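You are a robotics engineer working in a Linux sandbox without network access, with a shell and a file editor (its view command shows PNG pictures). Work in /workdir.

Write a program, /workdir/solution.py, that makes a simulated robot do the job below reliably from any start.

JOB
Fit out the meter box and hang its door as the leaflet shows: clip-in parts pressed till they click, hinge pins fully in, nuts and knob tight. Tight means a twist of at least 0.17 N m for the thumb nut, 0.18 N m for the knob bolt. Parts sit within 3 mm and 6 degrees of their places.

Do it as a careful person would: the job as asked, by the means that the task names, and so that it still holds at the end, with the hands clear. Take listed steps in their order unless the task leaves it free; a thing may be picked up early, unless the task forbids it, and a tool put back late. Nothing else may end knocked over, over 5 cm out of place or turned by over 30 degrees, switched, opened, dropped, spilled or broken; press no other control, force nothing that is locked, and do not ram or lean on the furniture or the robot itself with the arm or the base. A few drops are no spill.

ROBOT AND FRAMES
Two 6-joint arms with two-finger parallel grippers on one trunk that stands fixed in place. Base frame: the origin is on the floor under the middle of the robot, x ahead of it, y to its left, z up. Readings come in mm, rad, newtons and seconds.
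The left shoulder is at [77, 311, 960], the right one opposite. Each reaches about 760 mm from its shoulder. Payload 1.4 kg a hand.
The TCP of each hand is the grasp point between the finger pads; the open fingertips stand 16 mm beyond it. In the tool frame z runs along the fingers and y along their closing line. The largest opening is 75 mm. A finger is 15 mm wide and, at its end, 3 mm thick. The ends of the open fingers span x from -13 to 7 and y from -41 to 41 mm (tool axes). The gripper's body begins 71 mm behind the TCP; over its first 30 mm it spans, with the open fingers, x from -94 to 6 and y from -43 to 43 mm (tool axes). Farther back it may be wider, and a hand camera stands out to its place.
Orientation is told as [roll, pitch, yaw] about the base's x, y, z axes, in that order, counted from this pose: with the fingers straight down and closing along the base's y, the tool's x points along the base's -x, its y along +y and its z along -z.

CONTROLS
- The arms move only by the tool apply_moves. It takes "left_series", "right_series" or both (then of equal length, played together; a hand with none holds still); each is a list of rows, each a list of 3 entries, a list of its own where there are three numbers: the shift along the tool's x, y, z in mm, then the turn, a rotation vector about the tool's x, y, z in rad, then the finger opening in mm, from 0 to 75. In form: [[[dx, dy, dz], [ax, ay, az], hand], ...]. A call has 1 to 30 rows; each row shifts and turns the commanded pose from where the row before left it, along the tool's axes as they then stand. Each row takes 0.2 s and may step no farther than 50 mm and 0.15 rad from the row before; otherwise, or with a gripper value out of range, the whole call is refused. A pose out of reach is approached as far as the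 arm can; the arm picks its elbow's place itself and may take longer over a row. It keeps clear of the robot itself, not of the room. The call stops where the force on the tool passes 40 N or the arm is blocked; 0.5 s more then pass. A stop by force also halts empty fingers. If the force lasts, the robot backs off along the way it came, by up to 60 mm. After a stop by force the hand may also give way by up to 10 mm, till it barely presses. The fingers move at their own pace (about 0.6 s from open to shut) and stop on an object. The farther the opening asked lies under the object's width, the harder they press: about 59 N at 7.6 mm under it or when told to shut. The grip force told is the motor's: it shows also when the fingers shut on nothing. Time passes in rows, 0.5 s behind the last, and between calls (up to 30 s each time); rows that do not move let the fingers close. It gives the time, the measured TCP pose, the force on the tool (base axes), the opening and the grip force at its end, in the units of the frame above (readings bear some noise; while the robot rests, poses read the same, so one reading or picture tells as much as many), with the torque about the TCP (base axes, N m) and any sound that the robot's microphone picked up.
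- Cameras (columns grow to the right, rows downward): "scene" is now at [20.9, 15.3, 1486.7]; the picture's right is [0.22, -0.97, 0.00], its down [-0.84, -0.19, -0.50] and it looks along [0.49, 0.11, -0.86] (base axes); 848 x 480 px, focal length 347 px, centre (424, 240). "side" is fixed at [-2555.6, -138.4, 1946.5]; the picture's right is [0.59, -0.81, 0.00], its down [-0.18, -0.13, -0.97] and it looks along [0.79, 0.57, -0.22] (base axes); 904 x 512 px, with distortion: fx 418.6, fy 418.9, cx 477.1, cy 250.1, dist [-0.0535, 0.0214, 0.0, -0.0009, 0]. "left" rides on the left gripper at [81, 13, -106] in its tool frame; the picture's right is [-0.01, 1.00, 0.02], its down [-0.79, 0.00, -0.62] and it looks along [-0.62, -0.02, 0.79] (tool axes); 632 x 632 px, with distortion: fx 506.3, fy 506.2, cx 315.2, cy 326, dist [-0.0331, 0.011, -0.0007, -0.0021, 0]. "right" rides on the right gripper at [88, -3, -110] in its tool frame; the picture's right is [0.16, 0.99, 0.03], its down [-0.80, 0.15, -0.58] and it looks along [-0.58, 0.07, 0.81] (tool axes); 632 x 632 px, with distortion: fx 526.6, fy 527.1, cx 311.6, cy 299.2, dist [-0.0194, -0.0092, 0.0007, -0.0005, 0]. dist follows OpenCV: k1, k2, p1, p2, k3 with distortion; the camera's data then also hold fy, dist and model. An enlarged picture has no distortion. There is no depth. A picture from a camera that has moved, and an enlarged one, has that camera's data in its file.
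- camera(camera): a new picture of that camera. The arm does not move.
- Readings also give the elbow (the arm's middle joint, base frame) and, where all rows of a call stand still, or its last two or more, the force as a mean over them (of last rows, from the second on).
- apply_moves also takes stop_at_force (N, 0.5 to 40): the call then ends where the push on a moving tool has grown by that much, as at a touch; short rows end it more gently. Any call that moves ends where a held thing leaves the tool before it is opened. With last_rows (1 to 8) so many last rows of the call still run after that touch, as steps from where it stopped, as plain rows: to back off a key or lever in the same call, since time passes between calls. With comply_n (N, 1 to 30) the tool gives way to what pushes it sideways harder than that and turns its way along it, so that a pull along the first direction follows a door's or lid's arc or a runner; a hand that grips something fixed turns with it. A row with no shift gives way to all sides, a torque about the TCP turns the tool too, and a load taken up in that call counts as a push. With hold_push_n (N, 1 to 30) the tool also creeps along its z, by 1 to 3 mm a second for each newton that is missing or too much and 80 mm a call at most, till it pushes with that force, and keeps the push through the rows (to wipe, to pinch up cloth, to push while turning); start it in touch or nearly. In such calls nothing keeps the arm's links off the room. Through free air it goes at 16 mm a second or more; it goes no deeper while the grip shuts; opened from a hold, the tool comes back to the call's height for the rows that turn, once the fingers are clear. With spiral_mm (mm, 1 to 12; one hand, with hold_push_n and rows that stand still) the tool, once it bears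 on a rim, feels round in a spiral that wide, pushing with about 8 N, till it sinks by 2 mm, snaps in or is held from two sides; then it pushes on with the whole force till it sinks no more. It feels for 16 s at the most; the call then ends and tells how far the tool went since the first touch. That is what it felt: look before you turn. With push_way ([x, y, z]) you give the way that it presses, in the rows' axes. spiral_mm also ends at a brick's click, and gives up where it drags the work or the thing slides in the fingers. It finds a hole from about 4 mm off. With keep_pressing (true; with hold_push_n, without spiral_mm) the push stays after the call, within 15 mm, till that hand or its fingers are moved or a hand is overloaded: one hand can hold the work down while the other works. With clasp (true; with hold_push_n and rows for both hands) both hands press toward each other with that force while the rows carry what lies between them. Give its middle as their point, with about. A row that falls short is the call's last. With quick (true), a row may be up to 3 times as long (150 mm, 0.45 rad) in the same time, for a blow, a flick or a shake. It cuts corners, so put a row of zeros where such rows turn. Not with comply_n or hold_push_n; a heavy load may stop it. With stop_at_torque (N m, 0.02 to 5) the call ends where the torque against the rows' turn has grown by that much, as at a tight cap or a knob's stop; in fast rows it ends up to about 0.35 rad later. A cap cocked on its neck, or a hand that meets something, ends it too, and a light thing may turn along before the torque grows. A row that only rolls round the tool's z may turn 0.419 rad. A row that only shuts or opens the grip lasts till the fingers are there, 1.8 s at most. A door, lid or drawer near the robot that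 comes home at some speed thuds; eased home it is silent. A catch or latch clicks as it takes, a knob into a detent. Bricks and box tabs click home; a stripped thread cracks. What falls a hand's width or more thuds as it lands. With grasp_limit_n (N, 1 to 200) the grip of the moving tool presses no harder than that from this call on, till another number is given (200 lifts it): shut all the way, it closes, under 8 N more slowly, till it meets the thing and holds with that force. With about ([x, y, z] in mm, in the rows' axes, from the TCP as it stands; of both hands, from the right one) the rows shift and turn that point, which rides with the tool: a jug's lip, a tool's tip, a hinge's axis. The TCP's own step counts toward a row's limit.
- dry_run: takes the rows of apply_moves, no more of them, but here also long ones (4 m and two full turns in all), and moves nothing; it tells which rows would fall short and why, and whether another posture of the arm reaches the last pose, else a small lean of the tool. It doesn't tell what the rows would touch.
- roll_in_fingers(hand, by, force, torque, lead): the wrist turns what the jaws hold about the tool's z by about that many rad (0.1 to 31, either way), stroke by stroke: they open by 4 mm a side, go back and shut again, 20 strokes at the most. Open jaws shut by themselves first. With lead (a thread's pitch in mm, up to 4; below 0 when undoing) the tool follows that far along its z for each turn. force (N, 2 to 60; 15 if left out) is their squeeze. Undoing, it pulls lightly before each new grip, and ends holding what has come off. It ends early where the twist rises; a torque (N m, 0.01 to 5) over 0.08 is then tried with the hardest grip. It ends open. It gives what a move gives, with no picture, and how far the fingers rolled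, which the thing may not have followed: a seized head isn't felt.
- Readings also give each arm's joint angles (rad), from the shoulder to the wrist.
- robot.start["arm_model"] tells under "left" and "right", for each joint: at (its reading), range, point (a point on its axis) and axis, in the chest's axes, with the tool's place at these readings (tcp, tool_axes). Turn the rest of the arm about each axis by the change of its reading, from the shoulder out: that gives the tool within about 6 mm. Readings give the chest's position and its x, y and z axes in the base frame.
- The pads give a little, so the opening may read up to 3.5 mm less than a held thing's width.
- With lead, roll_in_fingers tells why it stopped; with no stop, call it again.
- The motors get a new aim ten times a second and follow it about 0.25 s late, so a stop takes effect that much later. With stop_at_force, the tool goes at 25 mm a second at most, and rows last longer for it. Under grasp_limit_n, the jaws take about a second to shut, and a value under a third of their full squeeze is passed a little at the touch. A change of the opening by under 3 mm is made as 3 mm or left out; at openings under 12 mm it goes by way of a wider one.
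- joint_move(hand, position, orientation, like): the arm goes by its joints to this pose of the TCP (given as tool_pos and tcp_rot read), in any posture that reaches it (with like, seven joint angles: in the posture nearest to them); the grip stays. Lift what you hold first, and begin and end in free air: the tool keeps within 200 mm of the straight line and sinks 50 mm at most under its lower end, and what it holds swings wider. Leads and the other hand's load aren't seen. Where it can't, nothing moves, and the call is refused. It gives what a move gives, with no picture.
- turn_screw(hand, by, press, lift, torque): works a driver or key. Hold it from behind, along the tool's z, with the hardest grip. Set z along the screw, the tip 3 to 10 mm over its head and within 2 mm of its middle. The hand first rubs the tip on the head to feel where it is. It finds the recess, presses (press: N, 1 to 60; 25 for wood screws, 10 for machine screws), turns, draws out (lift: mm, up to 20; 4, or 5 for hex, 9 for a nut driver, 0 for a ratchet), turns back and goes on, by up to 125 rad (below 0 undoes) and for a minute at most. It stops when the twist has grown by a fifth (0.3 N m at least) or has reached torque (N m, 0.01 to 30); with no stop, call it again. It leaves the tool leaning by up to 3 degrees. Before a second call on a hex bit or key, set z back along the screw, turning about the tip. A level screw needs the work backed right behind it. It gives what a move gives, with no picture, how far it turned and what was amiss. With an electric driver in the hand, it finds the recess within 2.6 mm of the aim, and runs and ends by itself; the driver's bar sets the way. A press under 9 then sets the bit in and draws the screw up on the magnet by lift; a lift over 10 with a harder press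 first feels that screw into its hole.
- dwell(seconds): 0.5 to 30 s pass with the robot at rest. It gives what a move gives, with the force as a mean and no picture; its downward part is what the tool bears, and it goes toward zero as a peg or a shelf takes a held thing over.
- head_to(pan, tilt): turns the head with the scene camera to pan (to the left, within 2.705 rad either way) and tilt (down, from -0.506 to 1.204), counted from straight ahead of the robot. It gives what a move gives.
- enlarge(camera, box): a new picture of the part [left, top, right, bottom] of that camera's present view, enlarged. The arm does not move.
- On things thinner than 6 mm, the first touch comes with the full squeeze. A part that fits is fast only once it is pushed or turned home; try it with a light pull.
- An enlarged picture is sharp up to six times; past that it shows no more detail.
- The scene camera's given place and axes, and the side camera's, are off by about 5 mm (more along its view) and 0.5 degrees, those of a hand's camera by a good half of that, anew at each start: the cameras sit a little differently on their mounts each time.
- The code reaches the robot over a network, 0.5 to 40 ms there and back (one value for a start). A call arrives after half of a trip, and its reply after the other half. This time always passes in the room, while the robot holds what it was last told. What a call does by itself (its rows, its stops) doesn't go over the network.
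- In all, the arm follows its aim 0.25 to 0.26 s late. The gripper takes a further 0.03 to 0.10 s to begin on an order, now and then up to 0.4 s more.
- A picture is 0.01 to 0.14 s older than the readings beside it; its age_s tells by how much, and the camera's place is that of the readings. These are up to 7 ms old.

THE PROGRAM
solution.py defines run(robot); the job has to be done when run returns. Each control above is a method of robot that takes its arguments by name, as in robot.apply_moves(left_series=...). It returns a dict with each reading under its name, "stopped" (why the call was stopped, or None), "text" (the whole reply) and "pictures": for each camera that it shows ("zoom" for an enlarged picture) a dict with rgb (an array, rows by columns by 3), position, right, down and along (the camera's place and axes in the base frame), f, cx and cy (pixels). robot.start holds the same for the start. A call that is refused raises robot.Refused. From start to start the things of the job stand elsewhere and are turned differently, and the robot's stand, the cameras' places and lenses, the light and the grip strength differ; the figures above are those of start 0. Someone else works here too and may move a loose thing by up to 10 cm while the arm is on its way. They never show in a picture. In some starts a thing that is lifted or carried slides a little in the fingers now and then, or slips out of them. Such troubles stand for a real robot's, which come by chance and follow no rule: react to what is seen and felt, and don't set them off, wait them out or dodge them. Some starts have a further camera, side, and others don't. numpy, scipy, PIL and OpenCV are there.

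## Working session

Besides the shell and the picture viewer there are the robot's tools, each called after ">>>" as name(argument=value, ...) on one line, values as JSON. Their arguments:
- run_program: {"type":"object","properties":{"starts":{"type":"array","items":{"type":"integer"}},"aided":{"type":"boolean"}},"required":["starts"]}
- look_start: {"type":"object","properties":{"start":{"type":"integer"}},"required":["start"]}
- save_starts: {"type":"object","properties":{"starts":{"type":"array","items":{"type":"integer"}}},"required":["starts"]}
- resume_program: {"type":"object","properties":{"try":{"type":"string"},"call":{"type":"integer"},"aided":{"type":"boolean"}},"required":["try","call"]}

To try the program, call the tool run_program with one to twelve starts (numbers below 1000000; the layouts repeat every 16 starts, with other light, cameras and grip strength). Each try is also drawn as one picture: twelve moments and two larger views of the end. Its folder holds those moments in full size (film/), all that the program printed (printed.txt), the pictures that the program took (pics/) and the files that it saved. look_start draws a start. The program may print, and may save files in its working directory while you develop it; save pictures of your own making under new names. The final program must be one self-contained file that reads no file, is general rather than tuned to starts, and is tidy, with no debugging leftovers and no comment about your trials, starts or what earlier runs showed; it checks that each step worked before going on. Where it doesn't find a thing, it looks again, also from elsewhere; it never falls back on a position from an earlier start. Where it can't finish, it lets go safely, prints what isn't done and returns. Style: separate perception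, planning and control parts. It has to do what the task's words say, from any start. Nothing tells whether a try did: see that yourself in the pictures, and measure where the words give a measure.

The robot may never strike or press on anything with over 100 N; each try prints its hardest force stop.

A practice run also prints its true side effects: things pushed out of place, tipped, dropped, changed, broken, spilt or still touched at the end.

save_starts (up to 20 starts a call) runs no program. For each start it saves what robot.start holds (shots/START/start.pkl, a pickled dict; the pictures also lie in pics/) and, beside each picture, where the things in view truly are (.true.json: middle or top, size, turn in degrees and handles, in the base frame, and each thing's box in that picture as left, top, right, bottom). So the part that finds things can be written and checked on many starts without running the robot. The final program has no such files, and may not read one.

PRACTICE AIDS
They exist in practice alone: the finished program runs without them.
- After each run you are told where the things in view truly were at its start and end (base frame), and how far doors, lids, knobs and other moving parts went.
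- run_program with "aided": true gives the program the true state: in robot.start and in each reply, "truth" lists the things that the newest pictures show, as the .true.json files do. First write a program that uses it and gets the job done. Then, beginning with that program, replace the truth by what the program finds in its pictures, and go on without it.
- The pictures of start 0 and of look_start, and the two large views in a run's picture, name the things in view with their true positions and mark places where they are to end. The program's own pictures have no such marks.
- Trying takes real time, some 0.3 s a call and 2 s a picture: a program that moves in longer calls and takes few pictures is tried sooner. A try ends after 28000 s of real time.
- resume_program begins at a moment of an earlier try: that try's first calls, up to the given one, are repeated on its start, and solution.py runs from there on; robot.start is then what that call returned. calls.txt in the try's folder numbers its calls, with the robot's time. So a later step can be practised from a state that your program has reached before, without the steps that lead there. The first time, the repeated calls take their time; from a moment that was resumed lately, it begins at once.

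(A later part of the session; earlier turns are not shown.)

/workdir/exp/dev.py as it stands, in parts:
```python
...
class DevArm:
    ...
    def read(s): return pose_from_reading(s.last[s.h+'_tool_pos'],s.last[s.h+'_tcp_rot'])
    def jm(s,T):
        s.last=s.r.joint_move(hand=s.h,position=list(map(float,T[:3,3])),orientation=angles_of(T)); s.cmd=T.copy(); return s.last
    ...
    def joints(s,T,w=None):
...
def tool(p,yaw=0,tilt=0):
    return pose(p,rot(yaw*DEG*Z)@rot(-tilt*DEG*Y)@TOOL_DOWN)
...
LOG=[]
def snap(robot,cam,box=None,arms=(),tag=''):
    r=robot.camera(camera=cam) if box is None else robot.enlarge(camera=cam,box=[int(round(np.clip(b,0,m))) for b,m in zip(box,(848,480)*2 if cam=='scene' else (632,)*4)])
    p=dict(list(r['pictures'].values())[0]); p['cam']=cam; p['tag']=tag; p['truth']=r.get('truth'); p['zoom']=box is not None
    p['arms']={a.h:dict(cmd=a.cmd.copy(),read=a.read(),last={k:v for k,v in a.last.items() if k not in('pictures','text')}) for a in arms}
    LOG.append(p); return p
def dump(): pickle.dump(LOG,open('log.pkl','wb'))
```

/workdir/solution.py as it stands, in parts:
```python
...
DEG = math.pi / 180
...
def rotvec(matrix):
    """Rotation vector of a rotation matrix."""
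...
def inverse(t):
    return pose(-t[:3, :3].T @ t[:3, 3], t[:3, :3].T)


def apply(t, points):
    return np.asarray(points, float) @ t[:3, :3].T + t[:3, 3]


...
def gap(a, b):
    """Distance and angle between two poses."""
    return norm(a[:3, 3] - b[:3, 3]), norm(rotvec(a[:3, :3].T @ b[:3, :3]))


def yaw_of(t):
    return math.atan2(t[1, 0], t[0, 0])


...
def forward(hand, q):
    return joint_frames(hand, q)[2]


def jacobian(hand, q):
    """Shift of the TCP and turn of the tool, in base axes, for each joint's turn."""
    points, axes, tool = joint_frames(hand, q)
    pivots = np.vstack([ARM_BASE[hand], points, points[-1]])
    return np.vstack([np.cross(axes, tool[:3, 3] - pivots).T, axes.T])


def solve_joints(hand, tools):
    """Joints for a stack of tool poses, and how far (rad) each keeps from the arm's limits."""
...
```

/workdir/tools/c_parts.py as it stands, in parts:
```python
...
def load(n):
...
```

```bash
cd /workdir && cat tools/a_reach.py tools/calib.py tools/sheet.py exp/e3.py tools/a_cal.py; ls pics data start0/pics
```

```text
from calib import *
J=pickle.load(open('/workdir/data/jigs.pkl','rb'))
def clear(T,w,obs):
    B=gripper_balls(w,(90,0,-118)); P=np.einsum('nij,kj->nki',T[:,:3,:3],B[:,:3])+T[:,None,:3,3]; d=np.full(P.shape[:2],99.)
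    for o in obs:
        Q=o.local(P)
        for pc in o.shape.pieces:
            m=((Q>pc.corners.min(0)-35)&(Q<pc.corners.max(0)+35)).all(-1)
            d[m]=np.minimum(d[m],(Q[m]@pc.planes[:,:3].T+pc.planes[:,3]).max(-1)*o.scale)
    return (d-B[:,3]-np.linalg.norm(B[:,:3]-[0,0,10],axis=1)*0.02).min(1)
pull=float(sys.argv[1])
for n in range(16):
    T,s=J[n]; tr=pickle.load(open(f'/workdir/data/scene{n}.pkl','rb'))[0]['truth']; R=rot(Z*yaw_of(T))
    T=pose(np.mean([t['centre'] for t in tr if t['name']=='hinge pin'],0)-R@[*RACK,22]*s-R[:,1]*pull,R); box=Body(BOX,T,s); fb=Body(SHAPES['fuse board'],T@pose(np.array([0,27.5,7.8])*s),s); door=Body(SHAPES['case door'],T@pose([0,0,49*s]),s)
    base=[box,Body(BOARD,T,s)]; ALL=np.arange(0,360,15)
    tg=[('gL',box.world([-88,-67,9]),ALL,30,base),('gE',box.world([-42,-67,9]),ALL,26,base),('gR',box.world([88,-67,9]),ALL,30,base),('nL',box.world([-92,-10,23]),ALL,28,base+[fb]),('nR',box.world([92,-10,23]),ALL,28,base+[fb])]
    tg+=[('f',fb.world([x,25.5,33]),[0,180],18,base+[fb]) for x in (30.8,94.8)]+[('lk',fb.world([*LINK_FRAME,19]),[0,90,180,270],(46,18),base+[fb]),('sw',fb.world([*SWITCH_FRAME,32]),[0,90,180,270],(24,34),base+[fb]),('me',fb.world([-29,8,32]),[0,180],58,base+[fb]),('co',fb.world([-29,-29,23]),[0,180],54,base+[fb]),
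      ('kn',door.world([0,-83,26]),ALL,36,base+[door]),('wi',door.world([*CUT_OUT,22]),[0,90,180,270],60,base+[door]),('pL',box.world([-146,112,62]),[90,270],16,base+[door]),('pR',box.world([146,112,62]),[90,270],16,base+[door])]
    o=f'{n:2d} {T[0,3]:.0f} {T[1,3]:4.0f}'
    for name,p,az,w,obs in tg:
        C=[];Tl=[];W=[]
        for a in az:
            for t in np.arange(-80,81,2.5):
                Rm=R@rot(Z*(a+90)*DEG)@rot(-t*DEG*Y)@TOOL_DOWN; C.append(pose(p-Rm@[0,0,9],Rm)); Tl.append(t); W.append(w if np.isscalar(w) else w[(a//90)%2])
        C=np.array(C);Tl=np.array(Tl);W=np.array(W); best=(-99,0,'-')
        for h in HANDS:
            ok=solve_joints(h,C)[1]>0.1
            for w in set(W):
                i=np.flatnonzero(ok&(W==w)); i=i[np.argsort(np.abs(Tl[i]))[:40]]
                if len(i):
                    c=np.minimum(clear(C[i],float(w),obs),0)-np.abs(Tl[i])*.001; k=c.argmax(); best=max(best,(c[k],Tl[i][k],h[0]))
        o+=f' {name}:'+(f'{best[2]}{best[1]:3.0f}' if best[0]>-2.5 else f'X{best[0]:3.0f}')
    print(o)
"""dev bundle adjustment of shape parameters + per-view poses"""
import sys,pickle,re; sys.path[:0]=['/workdir/src','/workdir/tools']
G={}
import glob
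for f in sorted(glob.glob('/workdir/src/*.py')): exec(compile(open(f).read(),f,'exec'),G)
globals().update({k:v for k,v in G.items() if not k.startswith('__')})
from sheet import sheet
np.set_printoptions(precision=2,suppress=True,linewidth=200)
class V(View):
    def __init__(s,p): View.__init__(s,p); s.p=p; s.mask=None
def finger_masks(L):
    M={}
    for h in HANDS:
        st=np.array([V(p).rgb.max(2) for p in L if p['cam']==h and not p['zoom'] and p['tag']!='grip'])
        M[h]=cv2.dilate((np.percentile(st,80,axis=0)<100).astype(np.uint8),np.ones((9,9)))>0; M[h][530:]=True
    return M
def edges(v,b,others=()):
    idx,P,w=b.visible_edges(v.eye); uv=v.project(P); h,wd=v.rgb.shape[:2]
    ok=(uv>4).all(1)&(uv<[wd-5,h-5]).all(1)
    for o in others: ok&=~o.hides(P,v.eye)
    if v.mask is not None: ok[ok]&=~v.mask[uv[ok,1].astype(int),uv[ok,0].astype(int)]
    idx,P,w,uv=idx[ok],P[ok],w[ok],uv[ok]
    t=unit(v.project(P+0.1*b.shape.tangents[idx]@b.pose[:3,:3].T)-uv); return idx,P,w,uv,np.column_stack([-t[:,1],t[:,0]])
def peaks(v,uv,n,R): return v.edge_profiles(uv,n,R)[::-1]
def rows(v,b,R,sig,others=()):
    idx,P,w,uv,n=edges(v,b,others); off,st=peaks(v,uv,n,R)
    sc=st*np.exp(-0.5*(off/sig)**2); k=sc.argmax(1); i=np.arange(len(k)); r=off[i,k]; ww=w*sc[i,k]
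    Q=(P-v.eye)@v.pose[:3,:3]; g=np.column_stack([n,-np.sum(n*Q[:,:2],1)/Q[:,2]])*(v.f/Q[:,2:]); g=g@v.pose[:3,:3].T
    return idx,P,g,r,ww,ww.sum()/w.sum()
def fit(v,b,sigs=(10,7,5,3,3,2,2,1.2,1.2,1.2),prior=(10,0.1)):
    for sg in sigs:
        idx,P,g,r,w,q=rows(v,b,int(2.5*sg)+1,sg); c=b.middle; J=np.hstack([g,np.cross(P-c,g)])
        d=np.linalg.solve(J.T@(J*w[:,None])/sg**2/10+np.diag([prior[0]**-2]*3+[prior[1]**-2]*3),J.T@(w*r)/sg**2/10); b=b.at(shifted(turned(b.pose,d[3:],c),d[:3]))
    return b,q
def draw(v,bs,zoom=1,others=()):
    im=cv2.resize(v.rgb,None,fx=zoom,fy=zoom,interpolation=cv2.INTER_CUBIC)
    for b in bs:
        idx,P,w,uv,n=edges(v,b,others)
        for u,m in zip((uv+.5)*zoom-.5,n):
            t=np.array([m[1],-m[0]])*1.0; cv2.line(im,tuple(((u-t)*16).astype(int)),tuple(((u+t)*16).astype(int)),(255,0,255),1,cv2.LINE_AA,4)
    return im
class Par(dict):
    def __call__(s,name,val=None,sd=2.0):
        if name not in s: s[name]=float(val); s.sd[name]=sd; s.v0[name]=float(val)
        return s[name]
    def __init__(s): s.sd={}; s.v0={}
def corners_of(items): return np.vstack([i.corners for i in items if isinstance(i,Piece)]+[i.corners for i in items if isinstance(i,Mark)])
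def bundle(make,P,obs,sigs=(5,4,3,3,2,2,1.5,1.2,1.2,1.2),spacing=2.0,others=lambda i,b:()):
    """obs: list of [view, pose, scale]"""
    for sg in sigs:
        sh=Shape(make(P),spacing); names=list(P); D=[]
        for k in names:
            P[k]+=0.01; D.append((corners_of(make(P))-sh.corners)/0.01); P[k]-=0.01
        D=np.array(D); m=len(names); n=m+6*len(obs); H=np.zeros((n,n)); rhs=np.zeros(n); Q=[]
        for i,(v,T,s) in enumerate(obs):
            b=Body(sh,T,s); k=max(1,v.f/1200) if v.p['cam']!='scene' else 1
            idx,Pw,g,r,w,q=rows(v,b,int(2.5*sg*k)+1,sg*k,others(i,b)); Q.append(q); w=w/(sg*k)**2/3
            dP=D[:,sh.ends[idx,0]]*(1-sh.share[idx])+D[:,sh.ends[idx,1]]*sh.share[idx]
            J=np.hstack([np.einsum('knj,nj->nk',dP,g@T[:3,:3])*s,g,np.cross(Pw-b.middle,g)]); j=np.r_[:m,m+6*i:m+6*i+6]
            H[np.ix_(j,j)]+=J.T@(J*w[:,None]); rhs[j]+=J.T@(w*r)
        sd=np.array([P.sd[k] for k in names]); H[np.diag_indices(n)]+=np.r_[sd**-2,np.tile([1e-2]*3+[100]*3,len(obs))]; rhs[:m]+=np.array([P.v0[k]-P[k] for k in names])/sd**2
        d=np.linalg.solve(H,rhs)
        for k,x in zip(names,d): P[k]+=x
        for i,o in enumerate(obs): e=d[m+6*i:m+6*i+6]; o[1]=shifted(turned(o[1],e[3:],Body(sh,o[1],o[2]).middle),e[:3])
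    C=np.sqrt(np.diag(np.linalg.inv(H)))
    print(' '.join(f'{k}={P[k]:.2f}({c:.1f})' for k,c in zip(names,C))); print('q',np.round(Q,2))
    return Shape(make(P),spacing)
import sys,pickle,numpy as np,cv2
def sheet(ims,cols,out,labels=None,size=None):
    h=max(i.shape[0] for i in ims); w=max(i.shape[1] for i in ims)
    if size: 
        k=size/w; ims=[cv2.resize(i,None,fx=k,fy=k,interpolation=cv2.INTER_AREA if k<1 else cv2.INTER_CUBIC) for i in ims]; h=max(i.shape[0] for i in ims); w=max(i.shape[1] for i in ims)
    rows=(len(ims)+cols-1)//cols; S=np.zeros((rows*h,cols*w,3),np.uint8)
    for k,i in enumerate(ims):
        y,x=k//cols*h,k%cols*w; S[y:y+i.shape[0],x:x+i.shape[1]]=i
        if labels: cv2.putText(S,str(labels[k]),(x+4,y+16),0,0.55,(0,0,0),3);cv2.putText(S,str(labels[k]),(x+4,y+16),0,0.55,(0,255,255),1)
    cv2.imwrite(out,S[:,:,::-1])
if __name__=='__main__':
    L=pickle.load(open(sys.argv[1],'rb')); cols=int(sys.argv[2]); size=int(sys.argv[3]); idx=[int(a) for a in sys.argv[4:]]
    sheet([L[i]['rgb'] for i in idx],cols,'/tmp/s.jpg',[f"{i} {L[i]['tag']}" for i in idx],size)
def run(robot):
    try: run2(robot)
    finally: dump()
def run2(robot):
    L,R=DevArm(robot,'left'),DevArm(robot,'right')
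    park={'left':tool([190,470,1000],30),'right':tool([190,-370,1000],-10)}
    for a in (L,R): a.joints(park[a.h])
    def rec(a,tag):
        l=a.last; LOG.append(dict(tag=tag,h=a.h,cmd=a.cmd.copy(),read=a.read(),F=l[a.h+'_wrist_force'],M=l[a.h+'_wrist_torque'],stopped=l['stopped'],clock=l['clock'],text=l['text'],q=l[a.h+'_joint angles']))
    rng=np.random.default_rng(0)
    for a,T in ((L,tool([590,80,900],0,25)),(R,tool([430,-125,880],20,0))):
        a.joints(T,0); q0=solve_joints(a.h,T)[0]
        for sg in ([1,1,-1,1,1,1],[1,1,1,-1,-1,1]):
            for d in np.r_[np.arange(0,2.5,.25),np.arange(2.5,-2.5,-.25),np.arange(-2.5,0.1,.25)]:
                a.path([forward(a.h,q0+np.array(sg)*d*DEG)]); rec(a,'ramp')
        for k in range(40):
            a.joints(forward(a.h,q0+rng.uniform(-1.8,1.8,6)*DEG)); rec(a,'rand')
            if k%8==0: a.last=robot.dwell(seconds=2); rec(a,'dwell'); a.last=robot.dwell(seconds=10); rec(a,'dwell')
        P=tool([595,80,800],0,20) if a is L else tool([430,-25,800],20,0)
        a.joints(shifted(P,[0,0,90])); a.line(P); rec(a,'press')
        for k in range(40):
            a.line(shifted(a.cmd,[0,0,-4])); rec(a,'press')
            if a.last['stopped'] or norm(a.last[a.h+'_wrist_force'])>30: break
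        print(a.last['text'])
        while a.cmd[2,3]<800: a.line(shifted(a.cmd,[0,0,6])); rec(a,'lift')
        a.line(shifted(a.cmd,[0,0,-60]),step=5,stop_at_force=5); rec(a,'touch'); print(a.last['text'])
        a.path([a.cmd]*2); rec(a,'touch')
        a.path([a.cmd]*15,hold_push_n=15); rec(a,'hold'); print(a.last['text'])
        a.path([a.cmd]*2); rec(a,'hold')
        a.line(shifted(a.cmd,[0,0,150])); rec(a,'up')
        a.jm(park[a.h]); rec(a,'jm')
    robot.head_to(pan=0.25,tilt=0.8)
    c=snap(robot,'scene',arms=(L,R)); eye=np.array(c['position'])
    def zoom(c,p,r,tag,cam,extra=0):
        P=apply(inverse(campose(c)),p); uv=P[:2]/P[2]*c['f']+[c['cx'],c['cy']]; w=r/P[2]*c['f']+extra
        return snap(robot,cam,[uv[0]-w,uv[1]-w,uv[0]+w,uv[1]+w],arms=(L,R),tag=tag)
    for ax,w in ((Y,75),(-Y,0),(X,75),(X,20),(-X,75),(-X,0),(Z,75),(Z,20),(unit([1,1,1]),40),(unit([-1,1,1]),75),(unit([1,-1,0]),75)):
        best=None
        for i in range(1500):
            p=rng.uniform([280,-50,1020],[450,300,1250]); Rm=rot(unit(eye-p)*rng.uniform(-3.2,3.2))@swing(ax,eye-p); T=pose(p-Rm@[0,0,-70],Rm)
            q,m=solve_joints('left',T)
            if m>0.05 and T[0,3]>250:
                pts=joint_frames('left',q)[0]
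                if pts[2:,0].min()<200: continue
                sc=min(m,0.3)-norm(eye-p)/1000
                if best is None or sc>best[0]: best=(sc,T,p)
        if best is None: print('none',ax); continue
        L.joints(best[1],w); L.line(best[1]); zoom(c,best[2],125,'grip','scene'); snap(robot,'left',arms=(L,R),tag='grip')
"""offsets for views0/views5 with one box pose for both arms -> data/cal.pkl"""
from a_err2 import *
def play(r): return np.clip((r['qc']-r['q'])/(np.array([.3,1.0,.7,.5,.5,.5])*DEG),-1,1)
if __name__=='__main__':
  cal={}
  for n in (5,0):
    T,rec=out[n]
    for r in rec:
        r['q']=solve_joints(r['h'],r['read'])[0]; r['qc']=solve_joints(r['h'],r['cmd'])[0]; r['mount']=inverse(r['read'])@r['cam']; r['tau']=torques(r['h'],r['q']); r['play']=play(r)
    for use_k in (1e-6,.02):
        def res(x,full=False):
            B=pose(T[:3,3]+x[:3],rot(Z*(yaw_of(T)+x[3]))); sc=1+x[4]; b=x[5:11]; k=x[11:17]; e=[]
            for r in rec:
                y=x[17:29] if r['h']=='left' else x[29:]
                bc=r['box_in_cam'].copy(); bc[:3,3]*=sc
                true=B@inverse(bc)@inverse(r['mount']@pose(y[6:9],rot(y[9:]))); model=forward(r['h'],r['q']+y[:6]+k*r['tau']+b*r['play'])
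                e.append(np.r_[true[:3,3]-model[:3,3],150*rotvec(true[:3,:3]@model[:3,:3].T)])
            if full: return np.array(e),B
            return np.r_[np.ravel(e),x/np.r_[[15]*3,.02,.005,[.005]*6,[use_k]*6,([.05]*6+[3]*3+[.005]*3)*2]]
        x=least_squares(res,np.zeros(41),loss='soft_l1',x_scale='jac',max_nfev=12).x; e,B=res(x,True)
        print(n,'box',B[:3,3],yaw_of(B)/DEG,'sc',x[4],'play',x[5:11]/DEG,'k',x[11:17]/DEG,'rms',e.std(0))
        for y in (x[17:29],x[29:]): print('   off',y[:6]/DEG,'mount',y[6:9],y[9:]/DEG)
        if use_k<1e-3: cal[n]=(B,x)
  pickle.dump(cal,open('/workdir/data/cal.pkl','wb'))
data:
boxes.pkl
boxfit5.pkl
cal.pkl
e3.pkl
err.pkl
jigs.pkl
par_cable_grommet.pkl
par_case_door.pkl
par_earth_grommet.pkl
par_electric_meter.pkl
par_fuse_board.pkl
par_fuse_carrier.pkl
par_hinge_pin.pkl
par_main_switch.pkl
par_neutral_link.pkl
par_terminal_cover.pkl
par_thumb_nut.pkl
scene0.jpg
scene0.pkl
scene1.jpg
scene1.pkl
scene10.jpg
scene10.pkl
scene11.jpg
scene11.pkl
scene12.jpg
scene12.pkl
scene13.jpg
scene13.pkl
scene14.jpg
scene14.pkl
scene15.jpg
scene15.pkl
scene2.jpg
scene2.pkl
scene3.jpg
scene3.pkl
scene4.jpg
scene4.pkl
scene5.jpg
scene5.pkl
scene6.jpg
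scene6.pkl
scene7.jpg
scene7.pkl
scene8.jpg
scene8.pkl
scene9.jpg
scene9.pkl
views0.pkl
views5.pkl

pics:

start0/pics:
000_left.json
000_left.png
000_right.json
000_right.png
000_scene.json
000_scene.png
000_side.json
000_side.png
```

View /workdir/start0/pics/000_scene.png

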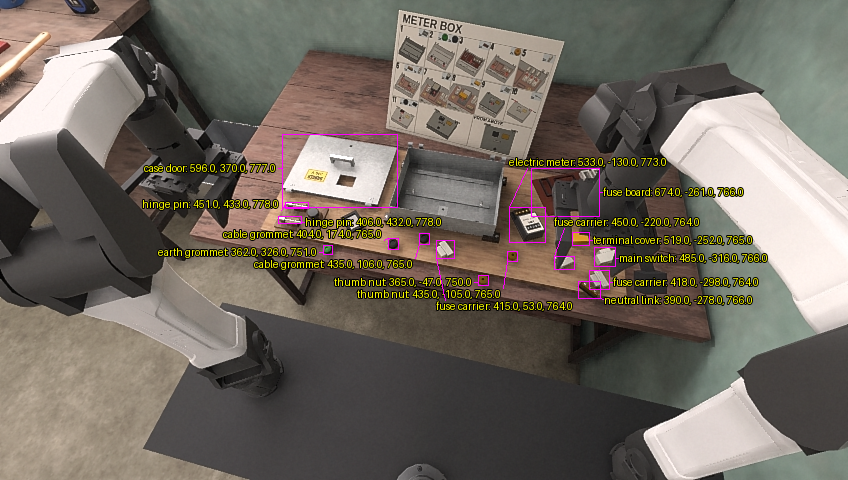

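View /workdir/data/scene0.jpg

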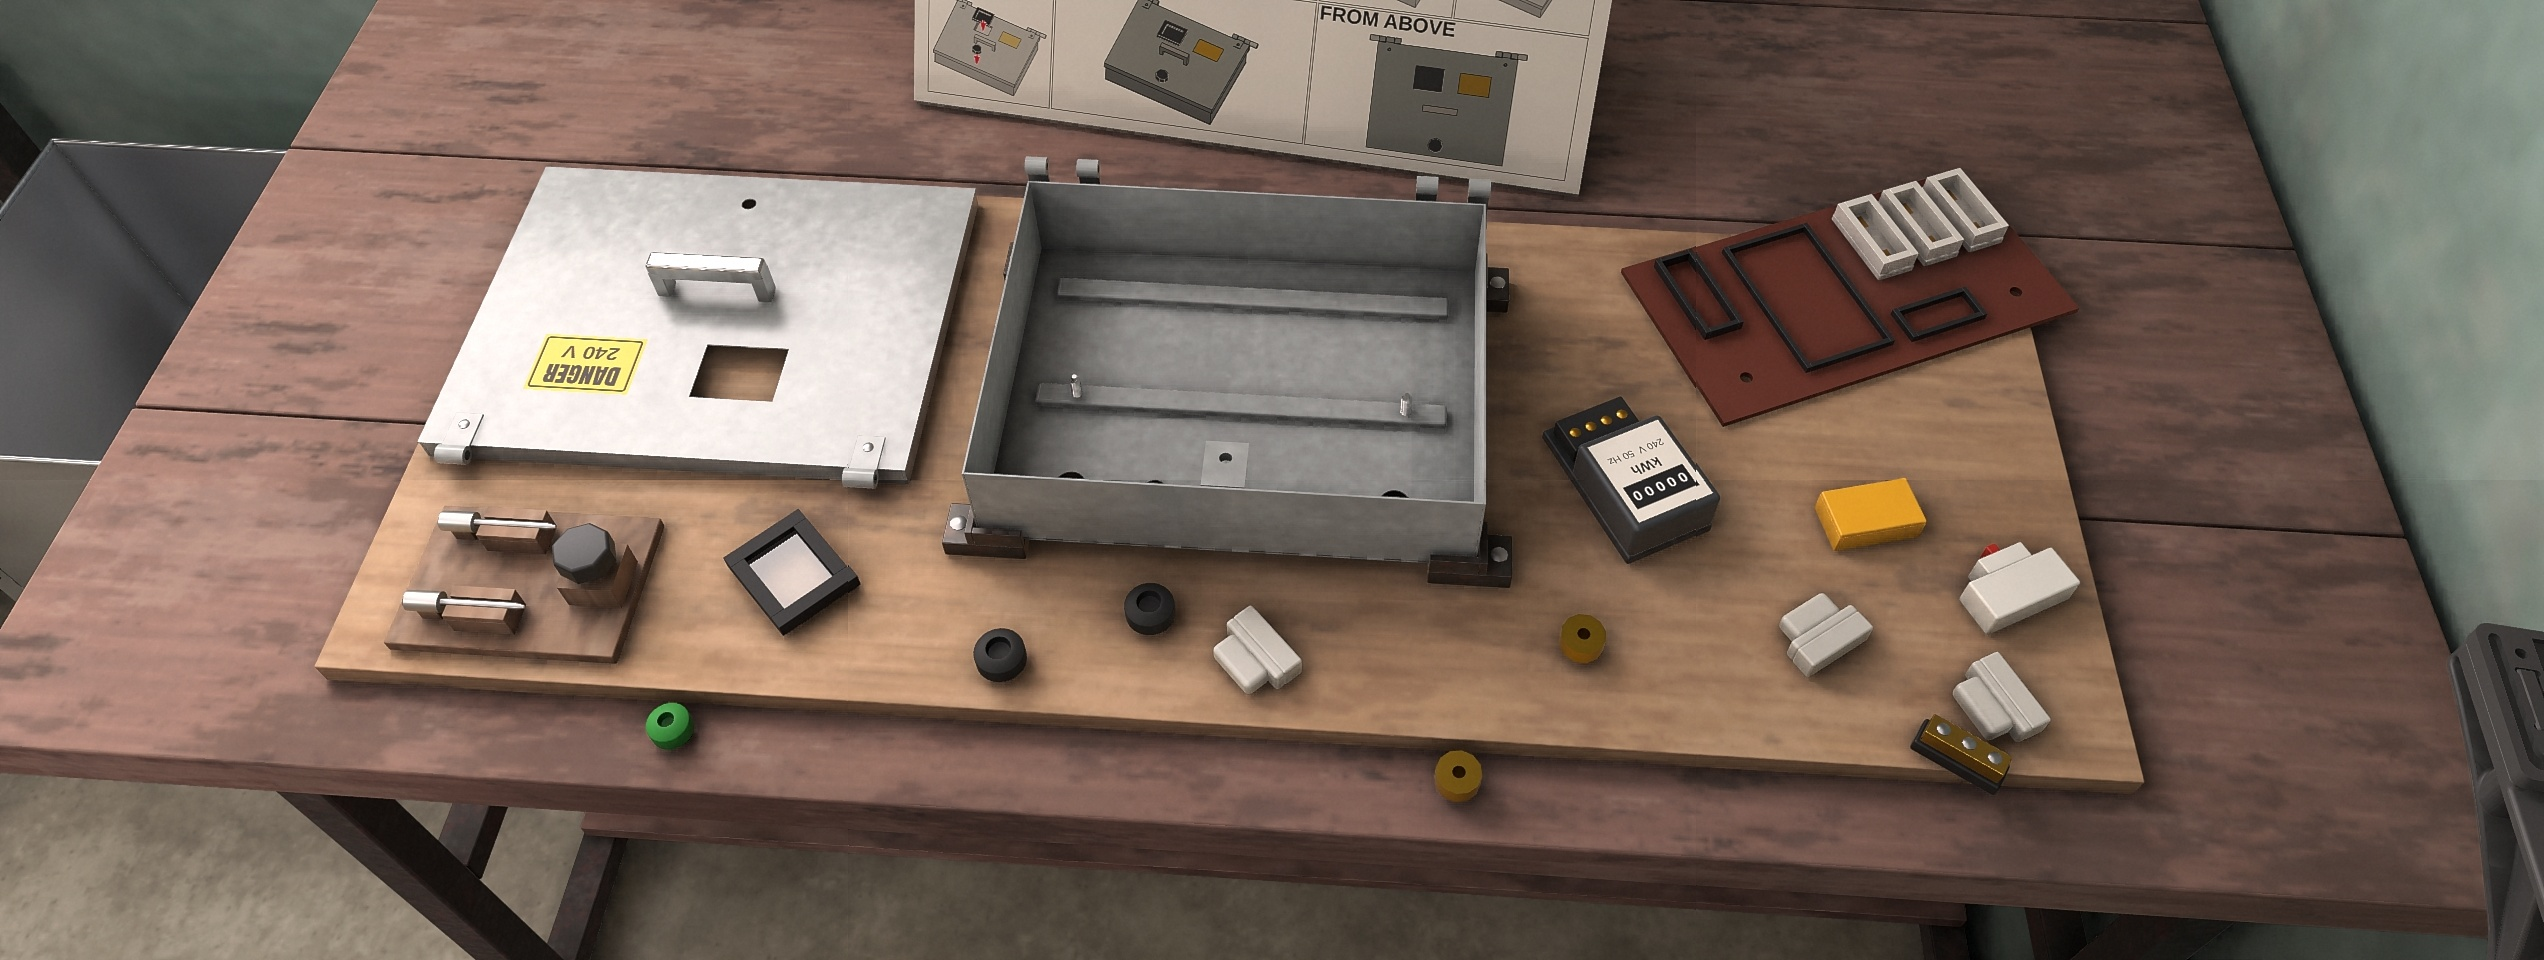

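```bash
cd /workdir && export OMP_NUM_THREADS=1 && python -c "
import pickle,numpy as np
np.set_printoptions(precision=3,suppress=True)
c=pickle.load(open('data/cal.pkl','rb'));print(c[0][0],c[0][1][17:23],c[0][1][29:35]);print(pickle.load(open('data/jigs.pkl','rb'))[0])
print([ (int(j[0][0,3]),int(j[0][1,3])) for j in (lambda J:[J[n] for n in range(16)])(pickle.load(open('data/jigs.pkl','rb')))])"
cat > exp/e4.py <<'E'
KP=np.array([80,80,80,10,10,10.])*1000
def run(robot):
    try: run2(robot)
    finally: dump()
def both(robot,arms,qs,w,still=0,n=1):
    q0=[solve_joints(a.h,a.cmd)[0] for a in arms]
    while True:
        P=[[a.cmd]+[forward(a.h,u+(v-u)*(i+1)/n) for i in range(n)] for a,u,v in zip(arms,q0,qs)]
        g=np.array([gap(a,b) for p in P for a,b in zip(p,p[1:])]).max(0)
        if g[0]<45 and g[1]<0.145: break
        n+=1
    kw={}
    for a,p in zip(arms,P):
        p=p+[p[-1]]*still; kw[a.h+'_series']=[[(inverse(u)@v)[:3,3].tolist(),rotvec(inverse(u)@v).tolist(),w] for u,v in zip(p,p[1:])]; a.cmd=p[-1]; a.w=w
    r=robot.apply_moves(**kw)
    for a in arms: a.last=r
    if r['stopped']: print('STOP',r['text'][:400])
def run2(robot):
    L,R=DevArm(robot,'left'),DevArm(robot,'right'); A=(L,R)
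    zero=abs(robot.start['left_tool_pos'][0]-265.5)<.6 and abs(robot.start['right_tool_pos'][1]+161.8)<.6
    park={'left':tool([190,470,1000],30),'right':tool([190,-370,1000],-10)}
    for a in A: a.joints(park[a.h]); a.jm(park[a.h])
    def rec(tag):
      for a in A:
        l=a.last; LOG.append(dict(tag=tag,h=a.h,cmd=a.cmd.copy(),read=a.read(),F=l[a.h+'_wrist_force'],M=l[a.h+'_wrist_torque'],stopped=l['stopped'],clock=l['clock'],q=l[a.h+'_joint angles']))
    rng=np.random.default_rng(0); t0=time.time()
    for k in range(14):
        qs=[]
        for a,sg in ((L,1),(R,-1)):
            while True:
                q,m=solve_joints(a.h,tool([rng.uniform(330,640),sg*rng.uniform(180,330),rng.uniform(880,930)],rng.uniform(-70,70),rng.uniform(0,35)))
                if m>0.17: break
            qs.append(q)
        both(robot,A,qs,40,2); rec('big')
        for j in range(7):
            d=np.array([2,3,2.5,2.5,2.5,2.5])*DEG*rng.choice([-1,1],6)*rng.uniform(.5,1,6)
            both(robot,A,[q+d for q in qs],40,2 if k%2 else 0); rec('small')
            if j==6:
                for i in range(3): both(robot,A,[q+d for q in qs],40,0); rec('same')
    print('time',time.time()-t0,L.last['clock'])
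    if not zero: return
    B,x=pickle.load(open('/workdir/data/cal.pkl','rb'))[0]; off={'left':x[17:23],'right':x[29:35]}; s=0.944
    B=B.copy()
    def at(a,dy,z): return tool(apply(B,np.array([-75 if a is L else 75,-88,z])*s+[0,dy,0]),yaw_of(B)/DEG+90+(-10 if a is L else 20),15)
    both(robot,A,[solve_joints(a.h,at(a,8,130))[0]-off[a.h] for a in A],0)
    both(robot,A,[solve_joints(a.h,at(a,8,45))[0]-off[a.h] for a in A],0,2,4); snap(robot,'scene',[300,100,560,300],A); rec('in')
    p0=[forward(a.h,solve_joints(a.h,a.read())[0]+off[a.h])[:3,3] for a in A]
    for F in range(2,38,2):
        qs=[];o=[]
        for a,p in zip(A,p0):
            now=forward(a.h,solve_joints(a.h,a.read())[0]+off[a.h]); dy=(now[:3,3]-p)@B[:3,1]
            q=solve_joints(a.h,at(a,dy+8,45))[0]; qs.append(q-off[a.h]+jacobian(a.h,q)[:3].T@(-F*B[:3,1])/KP); o+=[dy]
        print(F-2,np.round(o,1),L.last['left_wrist_force'],L.last['right_wrist_force'])
        if max(o)<-32: break
        both(robot,A,qs,0,2); rec('pull')
        if L.last['stopped']: break
    snap(robot,'scene',[300,100,560,300],A)
    both(robot,A,[solve_joints(a.h,at(a,dy+18,45))[0]-off[a.h] for a in A],0,0,4)
    both(robot,A,[solve_joints(a.h,at(a,dy+18,150))[0]-off[a.h] for a in A],0,0,4)
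E
cat src/*.py exp/dev.py exp/e4.py > solution.py
```

```text
[[ -0.003   1.      0.    560.62 ]
 [ -1.     -0.003   0.     66.137]
 [  0.      0.      1.    769.725]
 [  0.      0.      0.      1.   ]] [-0.019  0.003 -0.     0.014 -0.005  0.048] [-0.019  0.028 -0.036  0.09   0.006 -0.075]
[array([[  0.016,   1.   ,  -0.003, 562.21 ],
       [ -1.   ,   0.016,  -0.013,  76.606],
       [ -0.013,   0.003,   1.   , 771.407],
       [  0.   ,   0.   ,   0.   ,   1.   ]]), 0.9435897435897437]
[(562, 76), (614, -93), (563, 113), (659, 116), (622, -33), (627, 111), (652, 44), (594, -20), (593, 115), (556, 144), (659, 76), (587, 180), (598, 174), (645, 141), (663, -39), (597, 67)]
```

>>> run_program(starts=[0,1,2,3], aided=true)

```text
start 0: the program ran to its end; ended at 190 s after 170 calls; force stops 0; side effects: none; picture: runs/011_start0/film.png
truly, at the start (base frame, mm): fuse board middle [674.0, -261.0, 766.0], turned -65.0 degrees; case door middle [596.0, 370.0, 777.0], turned 91.0 degrees; hinge pin middle [406.0, 432.0, 778.0], turned 88.0 degrees; hinge pin middle [451.0, 433.0, 778.0], turned 88.0 degrees; cable grommet middle [404.0, 174.0, 765.0], turned 21.0 degrees; cable grommet middle [435.0, 106.0, 765.0], turned -2.0 degrees; earth grommet middle [362.0, 326.0, 751.0], turned 11.0 degrees; thumb nut middle [435.0, -105.0, 765.0], turned -48.0 degrees; thumb nut middle [365.0, -47.0, 750.0], turned -156.0 degrees; fuse carrier middle [415.0, 53.0, 764.0], turned 134.0 degrees; fuse carrier middle [418.0, -298.0, 764.0], turned 118.0 degrees; fuse carrier middle [450.0, -220.0, 764.0], turned 36.0 degrees; neutral link middle [390.0, -278.0, 766.0], turned 59.0 degrees; main switch middle [485.0, -316.0, 766.0], turned -151.0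 degrees; electric meter middle [533.0, -130.0, 773.0], turned 119.0 degrees; terminal cover middle [519.0, -252.0, 765.0], turned -75.0 degrees
truly, at the end (base frame, mm): fuse board middle [670.0, -261.0, 766.0], turned -65.0 degrees; case door middle [592.0, 370.0, 777.0], turned 90.0 degrees; hinge pin middle [402.0, 432.0, 778.0], turned 90.0 degrees; hinge pin middle [447.0, 433.0, 778.0], turned 45.0 degrees; cable grommet middle [400.0, 174.0, 765.0], turned 21.0 degrees; cable grommet middle [430.0, 106.0, 765.0], turned -2.0 degrees; earth grommet middle [362.0, 326.0, 751.0], turned 11.0 degrees; thumb nut middle [430.0, -105.0, 765.0], turned -48.0 degrees; thumb nut middle [365.0, -47.0, 750.0], turned -156.0 degrees; fuse carrier middle [411.0, 53.0, 764.0], turned 134.0 degrees; fuse carrier middle [446.0, -220.0, 764.0], turned 36.0 degrees; electric meter middle [529.0, -130.0, 773.0], turned 119.0 degrees; terminal cover middle [515.0, -252.0, 765.0], turned -75.0 degrees; sight window middle [439.0, 286.0, 763.0], turned -134.0 degrees; knob bolt middle [425.0, 376.0, 784.0], turned -89.0 degrees; meter case middle [567.0, 73.0, 800.0], turned -89.0 degrees
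time 78.43300652503967 177.1
0 [0. 0.] [0.2, 0.1, 0.3] [2.0, 1.6, 1.1]
2 [-10.  -10.2] [-0.8, 0.6, 1.2] [0.5, 0.2, 0.0]
4 [-14.4 -12.7] [4.7, -0.7, 0.6] [4.8, 2.4, 0.0]
6 [-15.8 -13.7] [7.9, 0.4, 2.8] [8.0, 1.5, 0.5]
8 [-16.4 -14.4] [6.0, -0.3, 2.3] [8.3, -0.9, -1.6]
10 [-23.2 -21.6] [10.8, -0.8, 2.5] [9.8, 0.3, -1.1]
12 [-34.2 -33.7] [10.3, -0.4, 3.2] [12.0, 1.5, 3.4]

start 1: the program ran to its end; ended at 176 s after 158 calls; force stops 0; side effects: none; picture: runs/011_start1/film.png
truly, at the start (base frame, mm): fuse board middle [657.0, -399.0, 758.0], turned 86.0 degrees; case door middle [671.0, 209.0, 769.0], turned 77.0 degrees; hinge pin middle [506.0, 290.0, 770.0], turned 86.0 degrees; hinge pin middle [551.0, 284.0, 770.0], turned 12.0 degrees; cable grommet middle [402.0, -128.0, 743.0], turned 7.0 degrees; cable grommet middle [567.0, -241.0, 757.0], turned -157.0 degrees; earth grommet middle [420.0, -52.0, 743.0], turned 128.0 degrees; thumb nut middle [521.0, 109.0, 757.0], turned -51.0 degrees; thumb nut middle [372.0, -370.0, 743.0], turned -119.0 degrees; fuse carrier middle [416.0, -246.0, 756.0], turned 112.0 degrees; fuse carrier middle [397.0, -404.0, 756.0], turned -43.0 degrees; fuse carrier middle [473.0, -385.0, 756.0], turned 53.0 degrees; neutral link middle [435.0, -420.0, 758.0], turned 77.0 degrees; main switch middle [518.0, -460.0, 768.0], turned 56.0 degrees; electric meter middle [525.0, -312.0, 765.0], turned -149.0 degrees; terminal cover middle [547.0, -399.0, 757.0], turned 106.0 degrees
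truly, at the end (base frame, mm): fuse board middle [657.0, -399.0, 758.0], turned 86.0 degrees; case door middle [671.0, 209.0, 769.0], turned 77.0 degrees; hinge pin middle [506.0, 290.0, 770.0], turned 86.0 degrees; hinge pin middle [551.0, 284.0, 770.0], turned 12.0 degrees; cable grommet middle [402.0, -128.0, 743.0], turned 7.0 degrees; cable grommet middle [567.0, -241.0, 757.0], turned -157.0 degrees; earth grommet middle [420.0, -52.0, 743.0], turned 128.0 degrees; thumb nut middle [521.0, 109.0, 757.0], turned -51.0 degrees; thumb nut middle [372.0, -370.0, 743.0], turned -119.0 degrees; fuse carrier middle [416.0, -246.0, 756.0], turned 112.0 degrees; fuse carrier middle [397.0, -404.0, 756.0], turned -43.0 degrees; fuse carrier middle [473.0, -385.0, 756.0], turned 53.0 degrees; neutral link middle [435.0, -420.0, 758.0], turned 77.0 degrees; main switch middle [518.0, -460.0, 768.0], turned 56.0 degrees; electric meter middle [525.0, -312.0, 765.0], turned -149.0 degrees; terminal cover middle [547.0, -399.0, 757.0], turned 106.0 degrees
time 78.05191445350647 176.3

start 2: the program ran to its end; ended at 178 s after 158 calls; force stops 0; side effects: none; picture: runs/011_start2/film.png
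truly, at the start (base frame, mm): fuse board middle [636.0, -176.0, 764.0], turned -89.0 degrees; case door middle [568.0, 402.0, 775.0], turned 91.0 degrees; hinge pin middle [383.0, 464.0, 776.0], turned 90.0 degrees; hinge pin middle [429.0, 466.0, 776.0], turned 90.0 degrees; cable grommet middle [352.0, 235.0, 750.0], turned -92.0 degrees; cable grommet middle [344.0, 182.0, 752.0], turned -85.0 degrees; earth grommet middle [354.0, 59.0, 748.0], turned -165.0 degrees; thumb nut middle [362.0, -36.0, 748.0], turned 102.0 degrees; thumb nut middle [391.0, -80.0, 762.0], turned -62.0 degrees; fuse carrier middle [526.0, -334.0, 761.0], turned 3.0 degrees; fuse carrier middle [420.0, -281.0, 761.0], turned -63.0 degrees; fuse carrier middle [474.0, -251.0, 769.0], turned 132.0 degrees; neutral link middle [430.0, -218.0, 764.0], turned 0.0 degrees; main switch middle [484.0, -302.0, 763.0], turned 38.0 degrees; electric meter middle [513.0, -98.0, 771.0], turned 176.0 degrees; sight window middle [367.0, 291.0, 761.0], turned 83.0 degrees
truly, at the end (base frame, mm): fuse board middle [636.0, -176.0, 764.0], turned -89.0 degrees; case door middle [568.0, 402.0, 775.0], turned 91.0 degrees; hinge pin middle [383.0, 464.0, 776.0], turned 90.0 degrees; hinge pin middle [429.0, 466.0, 776.0], turned 90.0 degrees; cable grommet middle [352.0, 235.0, 750.0], turned -92.0 degrees; cable grommet middle [344.0, 182.0, 752.0], turned -85.0 degrees; earth grommet middle [354.0, 59.0, 748.0], turned -165.0 degrees; thumb nut middle [362.0, -36.0, 748.0], turned 102.0 degrees; thumb nut middle [391.0, -80.0, 762.0], turned -62.0 degrees; fuse carrier middle [526.0, -334.0, 761.0], turned 3.0 degrees; fuse carrier middle [420.0, -281.0, 761.0], turned -63.0 degrees; fuse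 carrier middle [474.0, -251.0, 769.0], turned 132.0 degrees; neutral link middle [430.0, -218.0, 764.0], turned 0.0 degrees; main switch middle [484.0, -302.0, 763.0], turned 38.0 degrees; electric meter middle [513.0, -98.0, 771.0], turned 176.0 degrees; terminal cover middle [542.0, -277.0, 762.0], turned 178.0 degrees
time 78.20024299621582 178.0

start 3: the program ran to its end; ended at 180 s after 158 calls; force stops 0; side effects: none; picture: runs/011_start3/film.png
truly, at the start (base frame, mm): fuse board middle [699.0, -147.0, 755.0], turned 90.0 degrees; case door middle [702.0, 416.0, 766.0], turned 93.0 degrees; hinge pin middle [522.0, 494.0, 767.0], turned 89.0 degrees; hinge pin middle [567.0, 491.0, 767.0], turned 89.0 degrees; cable grommet middle [527.0, 287.0, 754.0], turned -99.0 degrees; cable grommet middle [452.0, 200.0, 740.0], turned 154.0 degrees; earth grommet middle [438.0, -44.0, 740.0], turned 29.0 degrees; thumb nut middle [426.0, -179.0, 740.0], turned 4.0 degrees; thumb nut middle [496.0, 27.0, 754.0], turned 89.0 degrees; fuse carrier middle [482.0, 161.0, 753.0], turned -74.0 degrees; fuse carrier middle [454.0, -253.0, 753.0], turned 74.0 degrees; fuse carrier middle [484.0, -189.0, 753.0], turned -87.0 degrees; neutral link middle [508.0, -124.0, 755.0], turned 18.0 degrees; main switch middle [587.0, -238.0, 765.0], turned -84.0 degrees; electric meter middle [572.0, -51.0, 762.0], turned -81.0 degrees; terminal cover middle [462.0, -139.0, 754.0], turned 159.0 degrees
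truly, at the end (base frame, mm): fuse board middle [699.0, -147.0, 755.0], turned 90.0 degrees; case door middle [702.0, 416.0, 766.0], turned 93.0 degrees; hinge pin middle [522.0, 494.0, 767.0], turned 89.0 degrees; hinge pin middle [567.0, 491.0, 767.0], turned 89.0 degrees; cable grommet middle [527.0, 287.0, 754.0], turned -99.0 degrees; cable grommet middle [452.0, 200.0, 740.0], turned 154.0 degrees; earth grommet middle [438.0, -44.0, 740.0], turned 29.0 degrees; thumb nut middle [426.0, -179.0, 740.0], turned 4.0 degrees; thumb nut middle [496.0, 27.0, 754.0], turned 89.0 degrees; fuse carrier middle [482.0, 161.0, 753.0], turned -74.0 degrees; fuse carrier middle [454.0, -253.0, 753.0], turned 74.0 degrees; fuse carrier middle [484.0, -189.0, 753.0], turned -87.0 degrees; neutral link middle [508.0, -124.0, 755.0], turned 18.0 degrees; main switch middle [587.0, -238.0, 765.0], turned -84.0 degrees; electric meter middle [572.0, -51.0, 762.0], turned -81.0 degrees; terminal cover middle [462.0, -139.0, 754.0], turned 159.0 degrees
time 79.03656554222107 179.7
```

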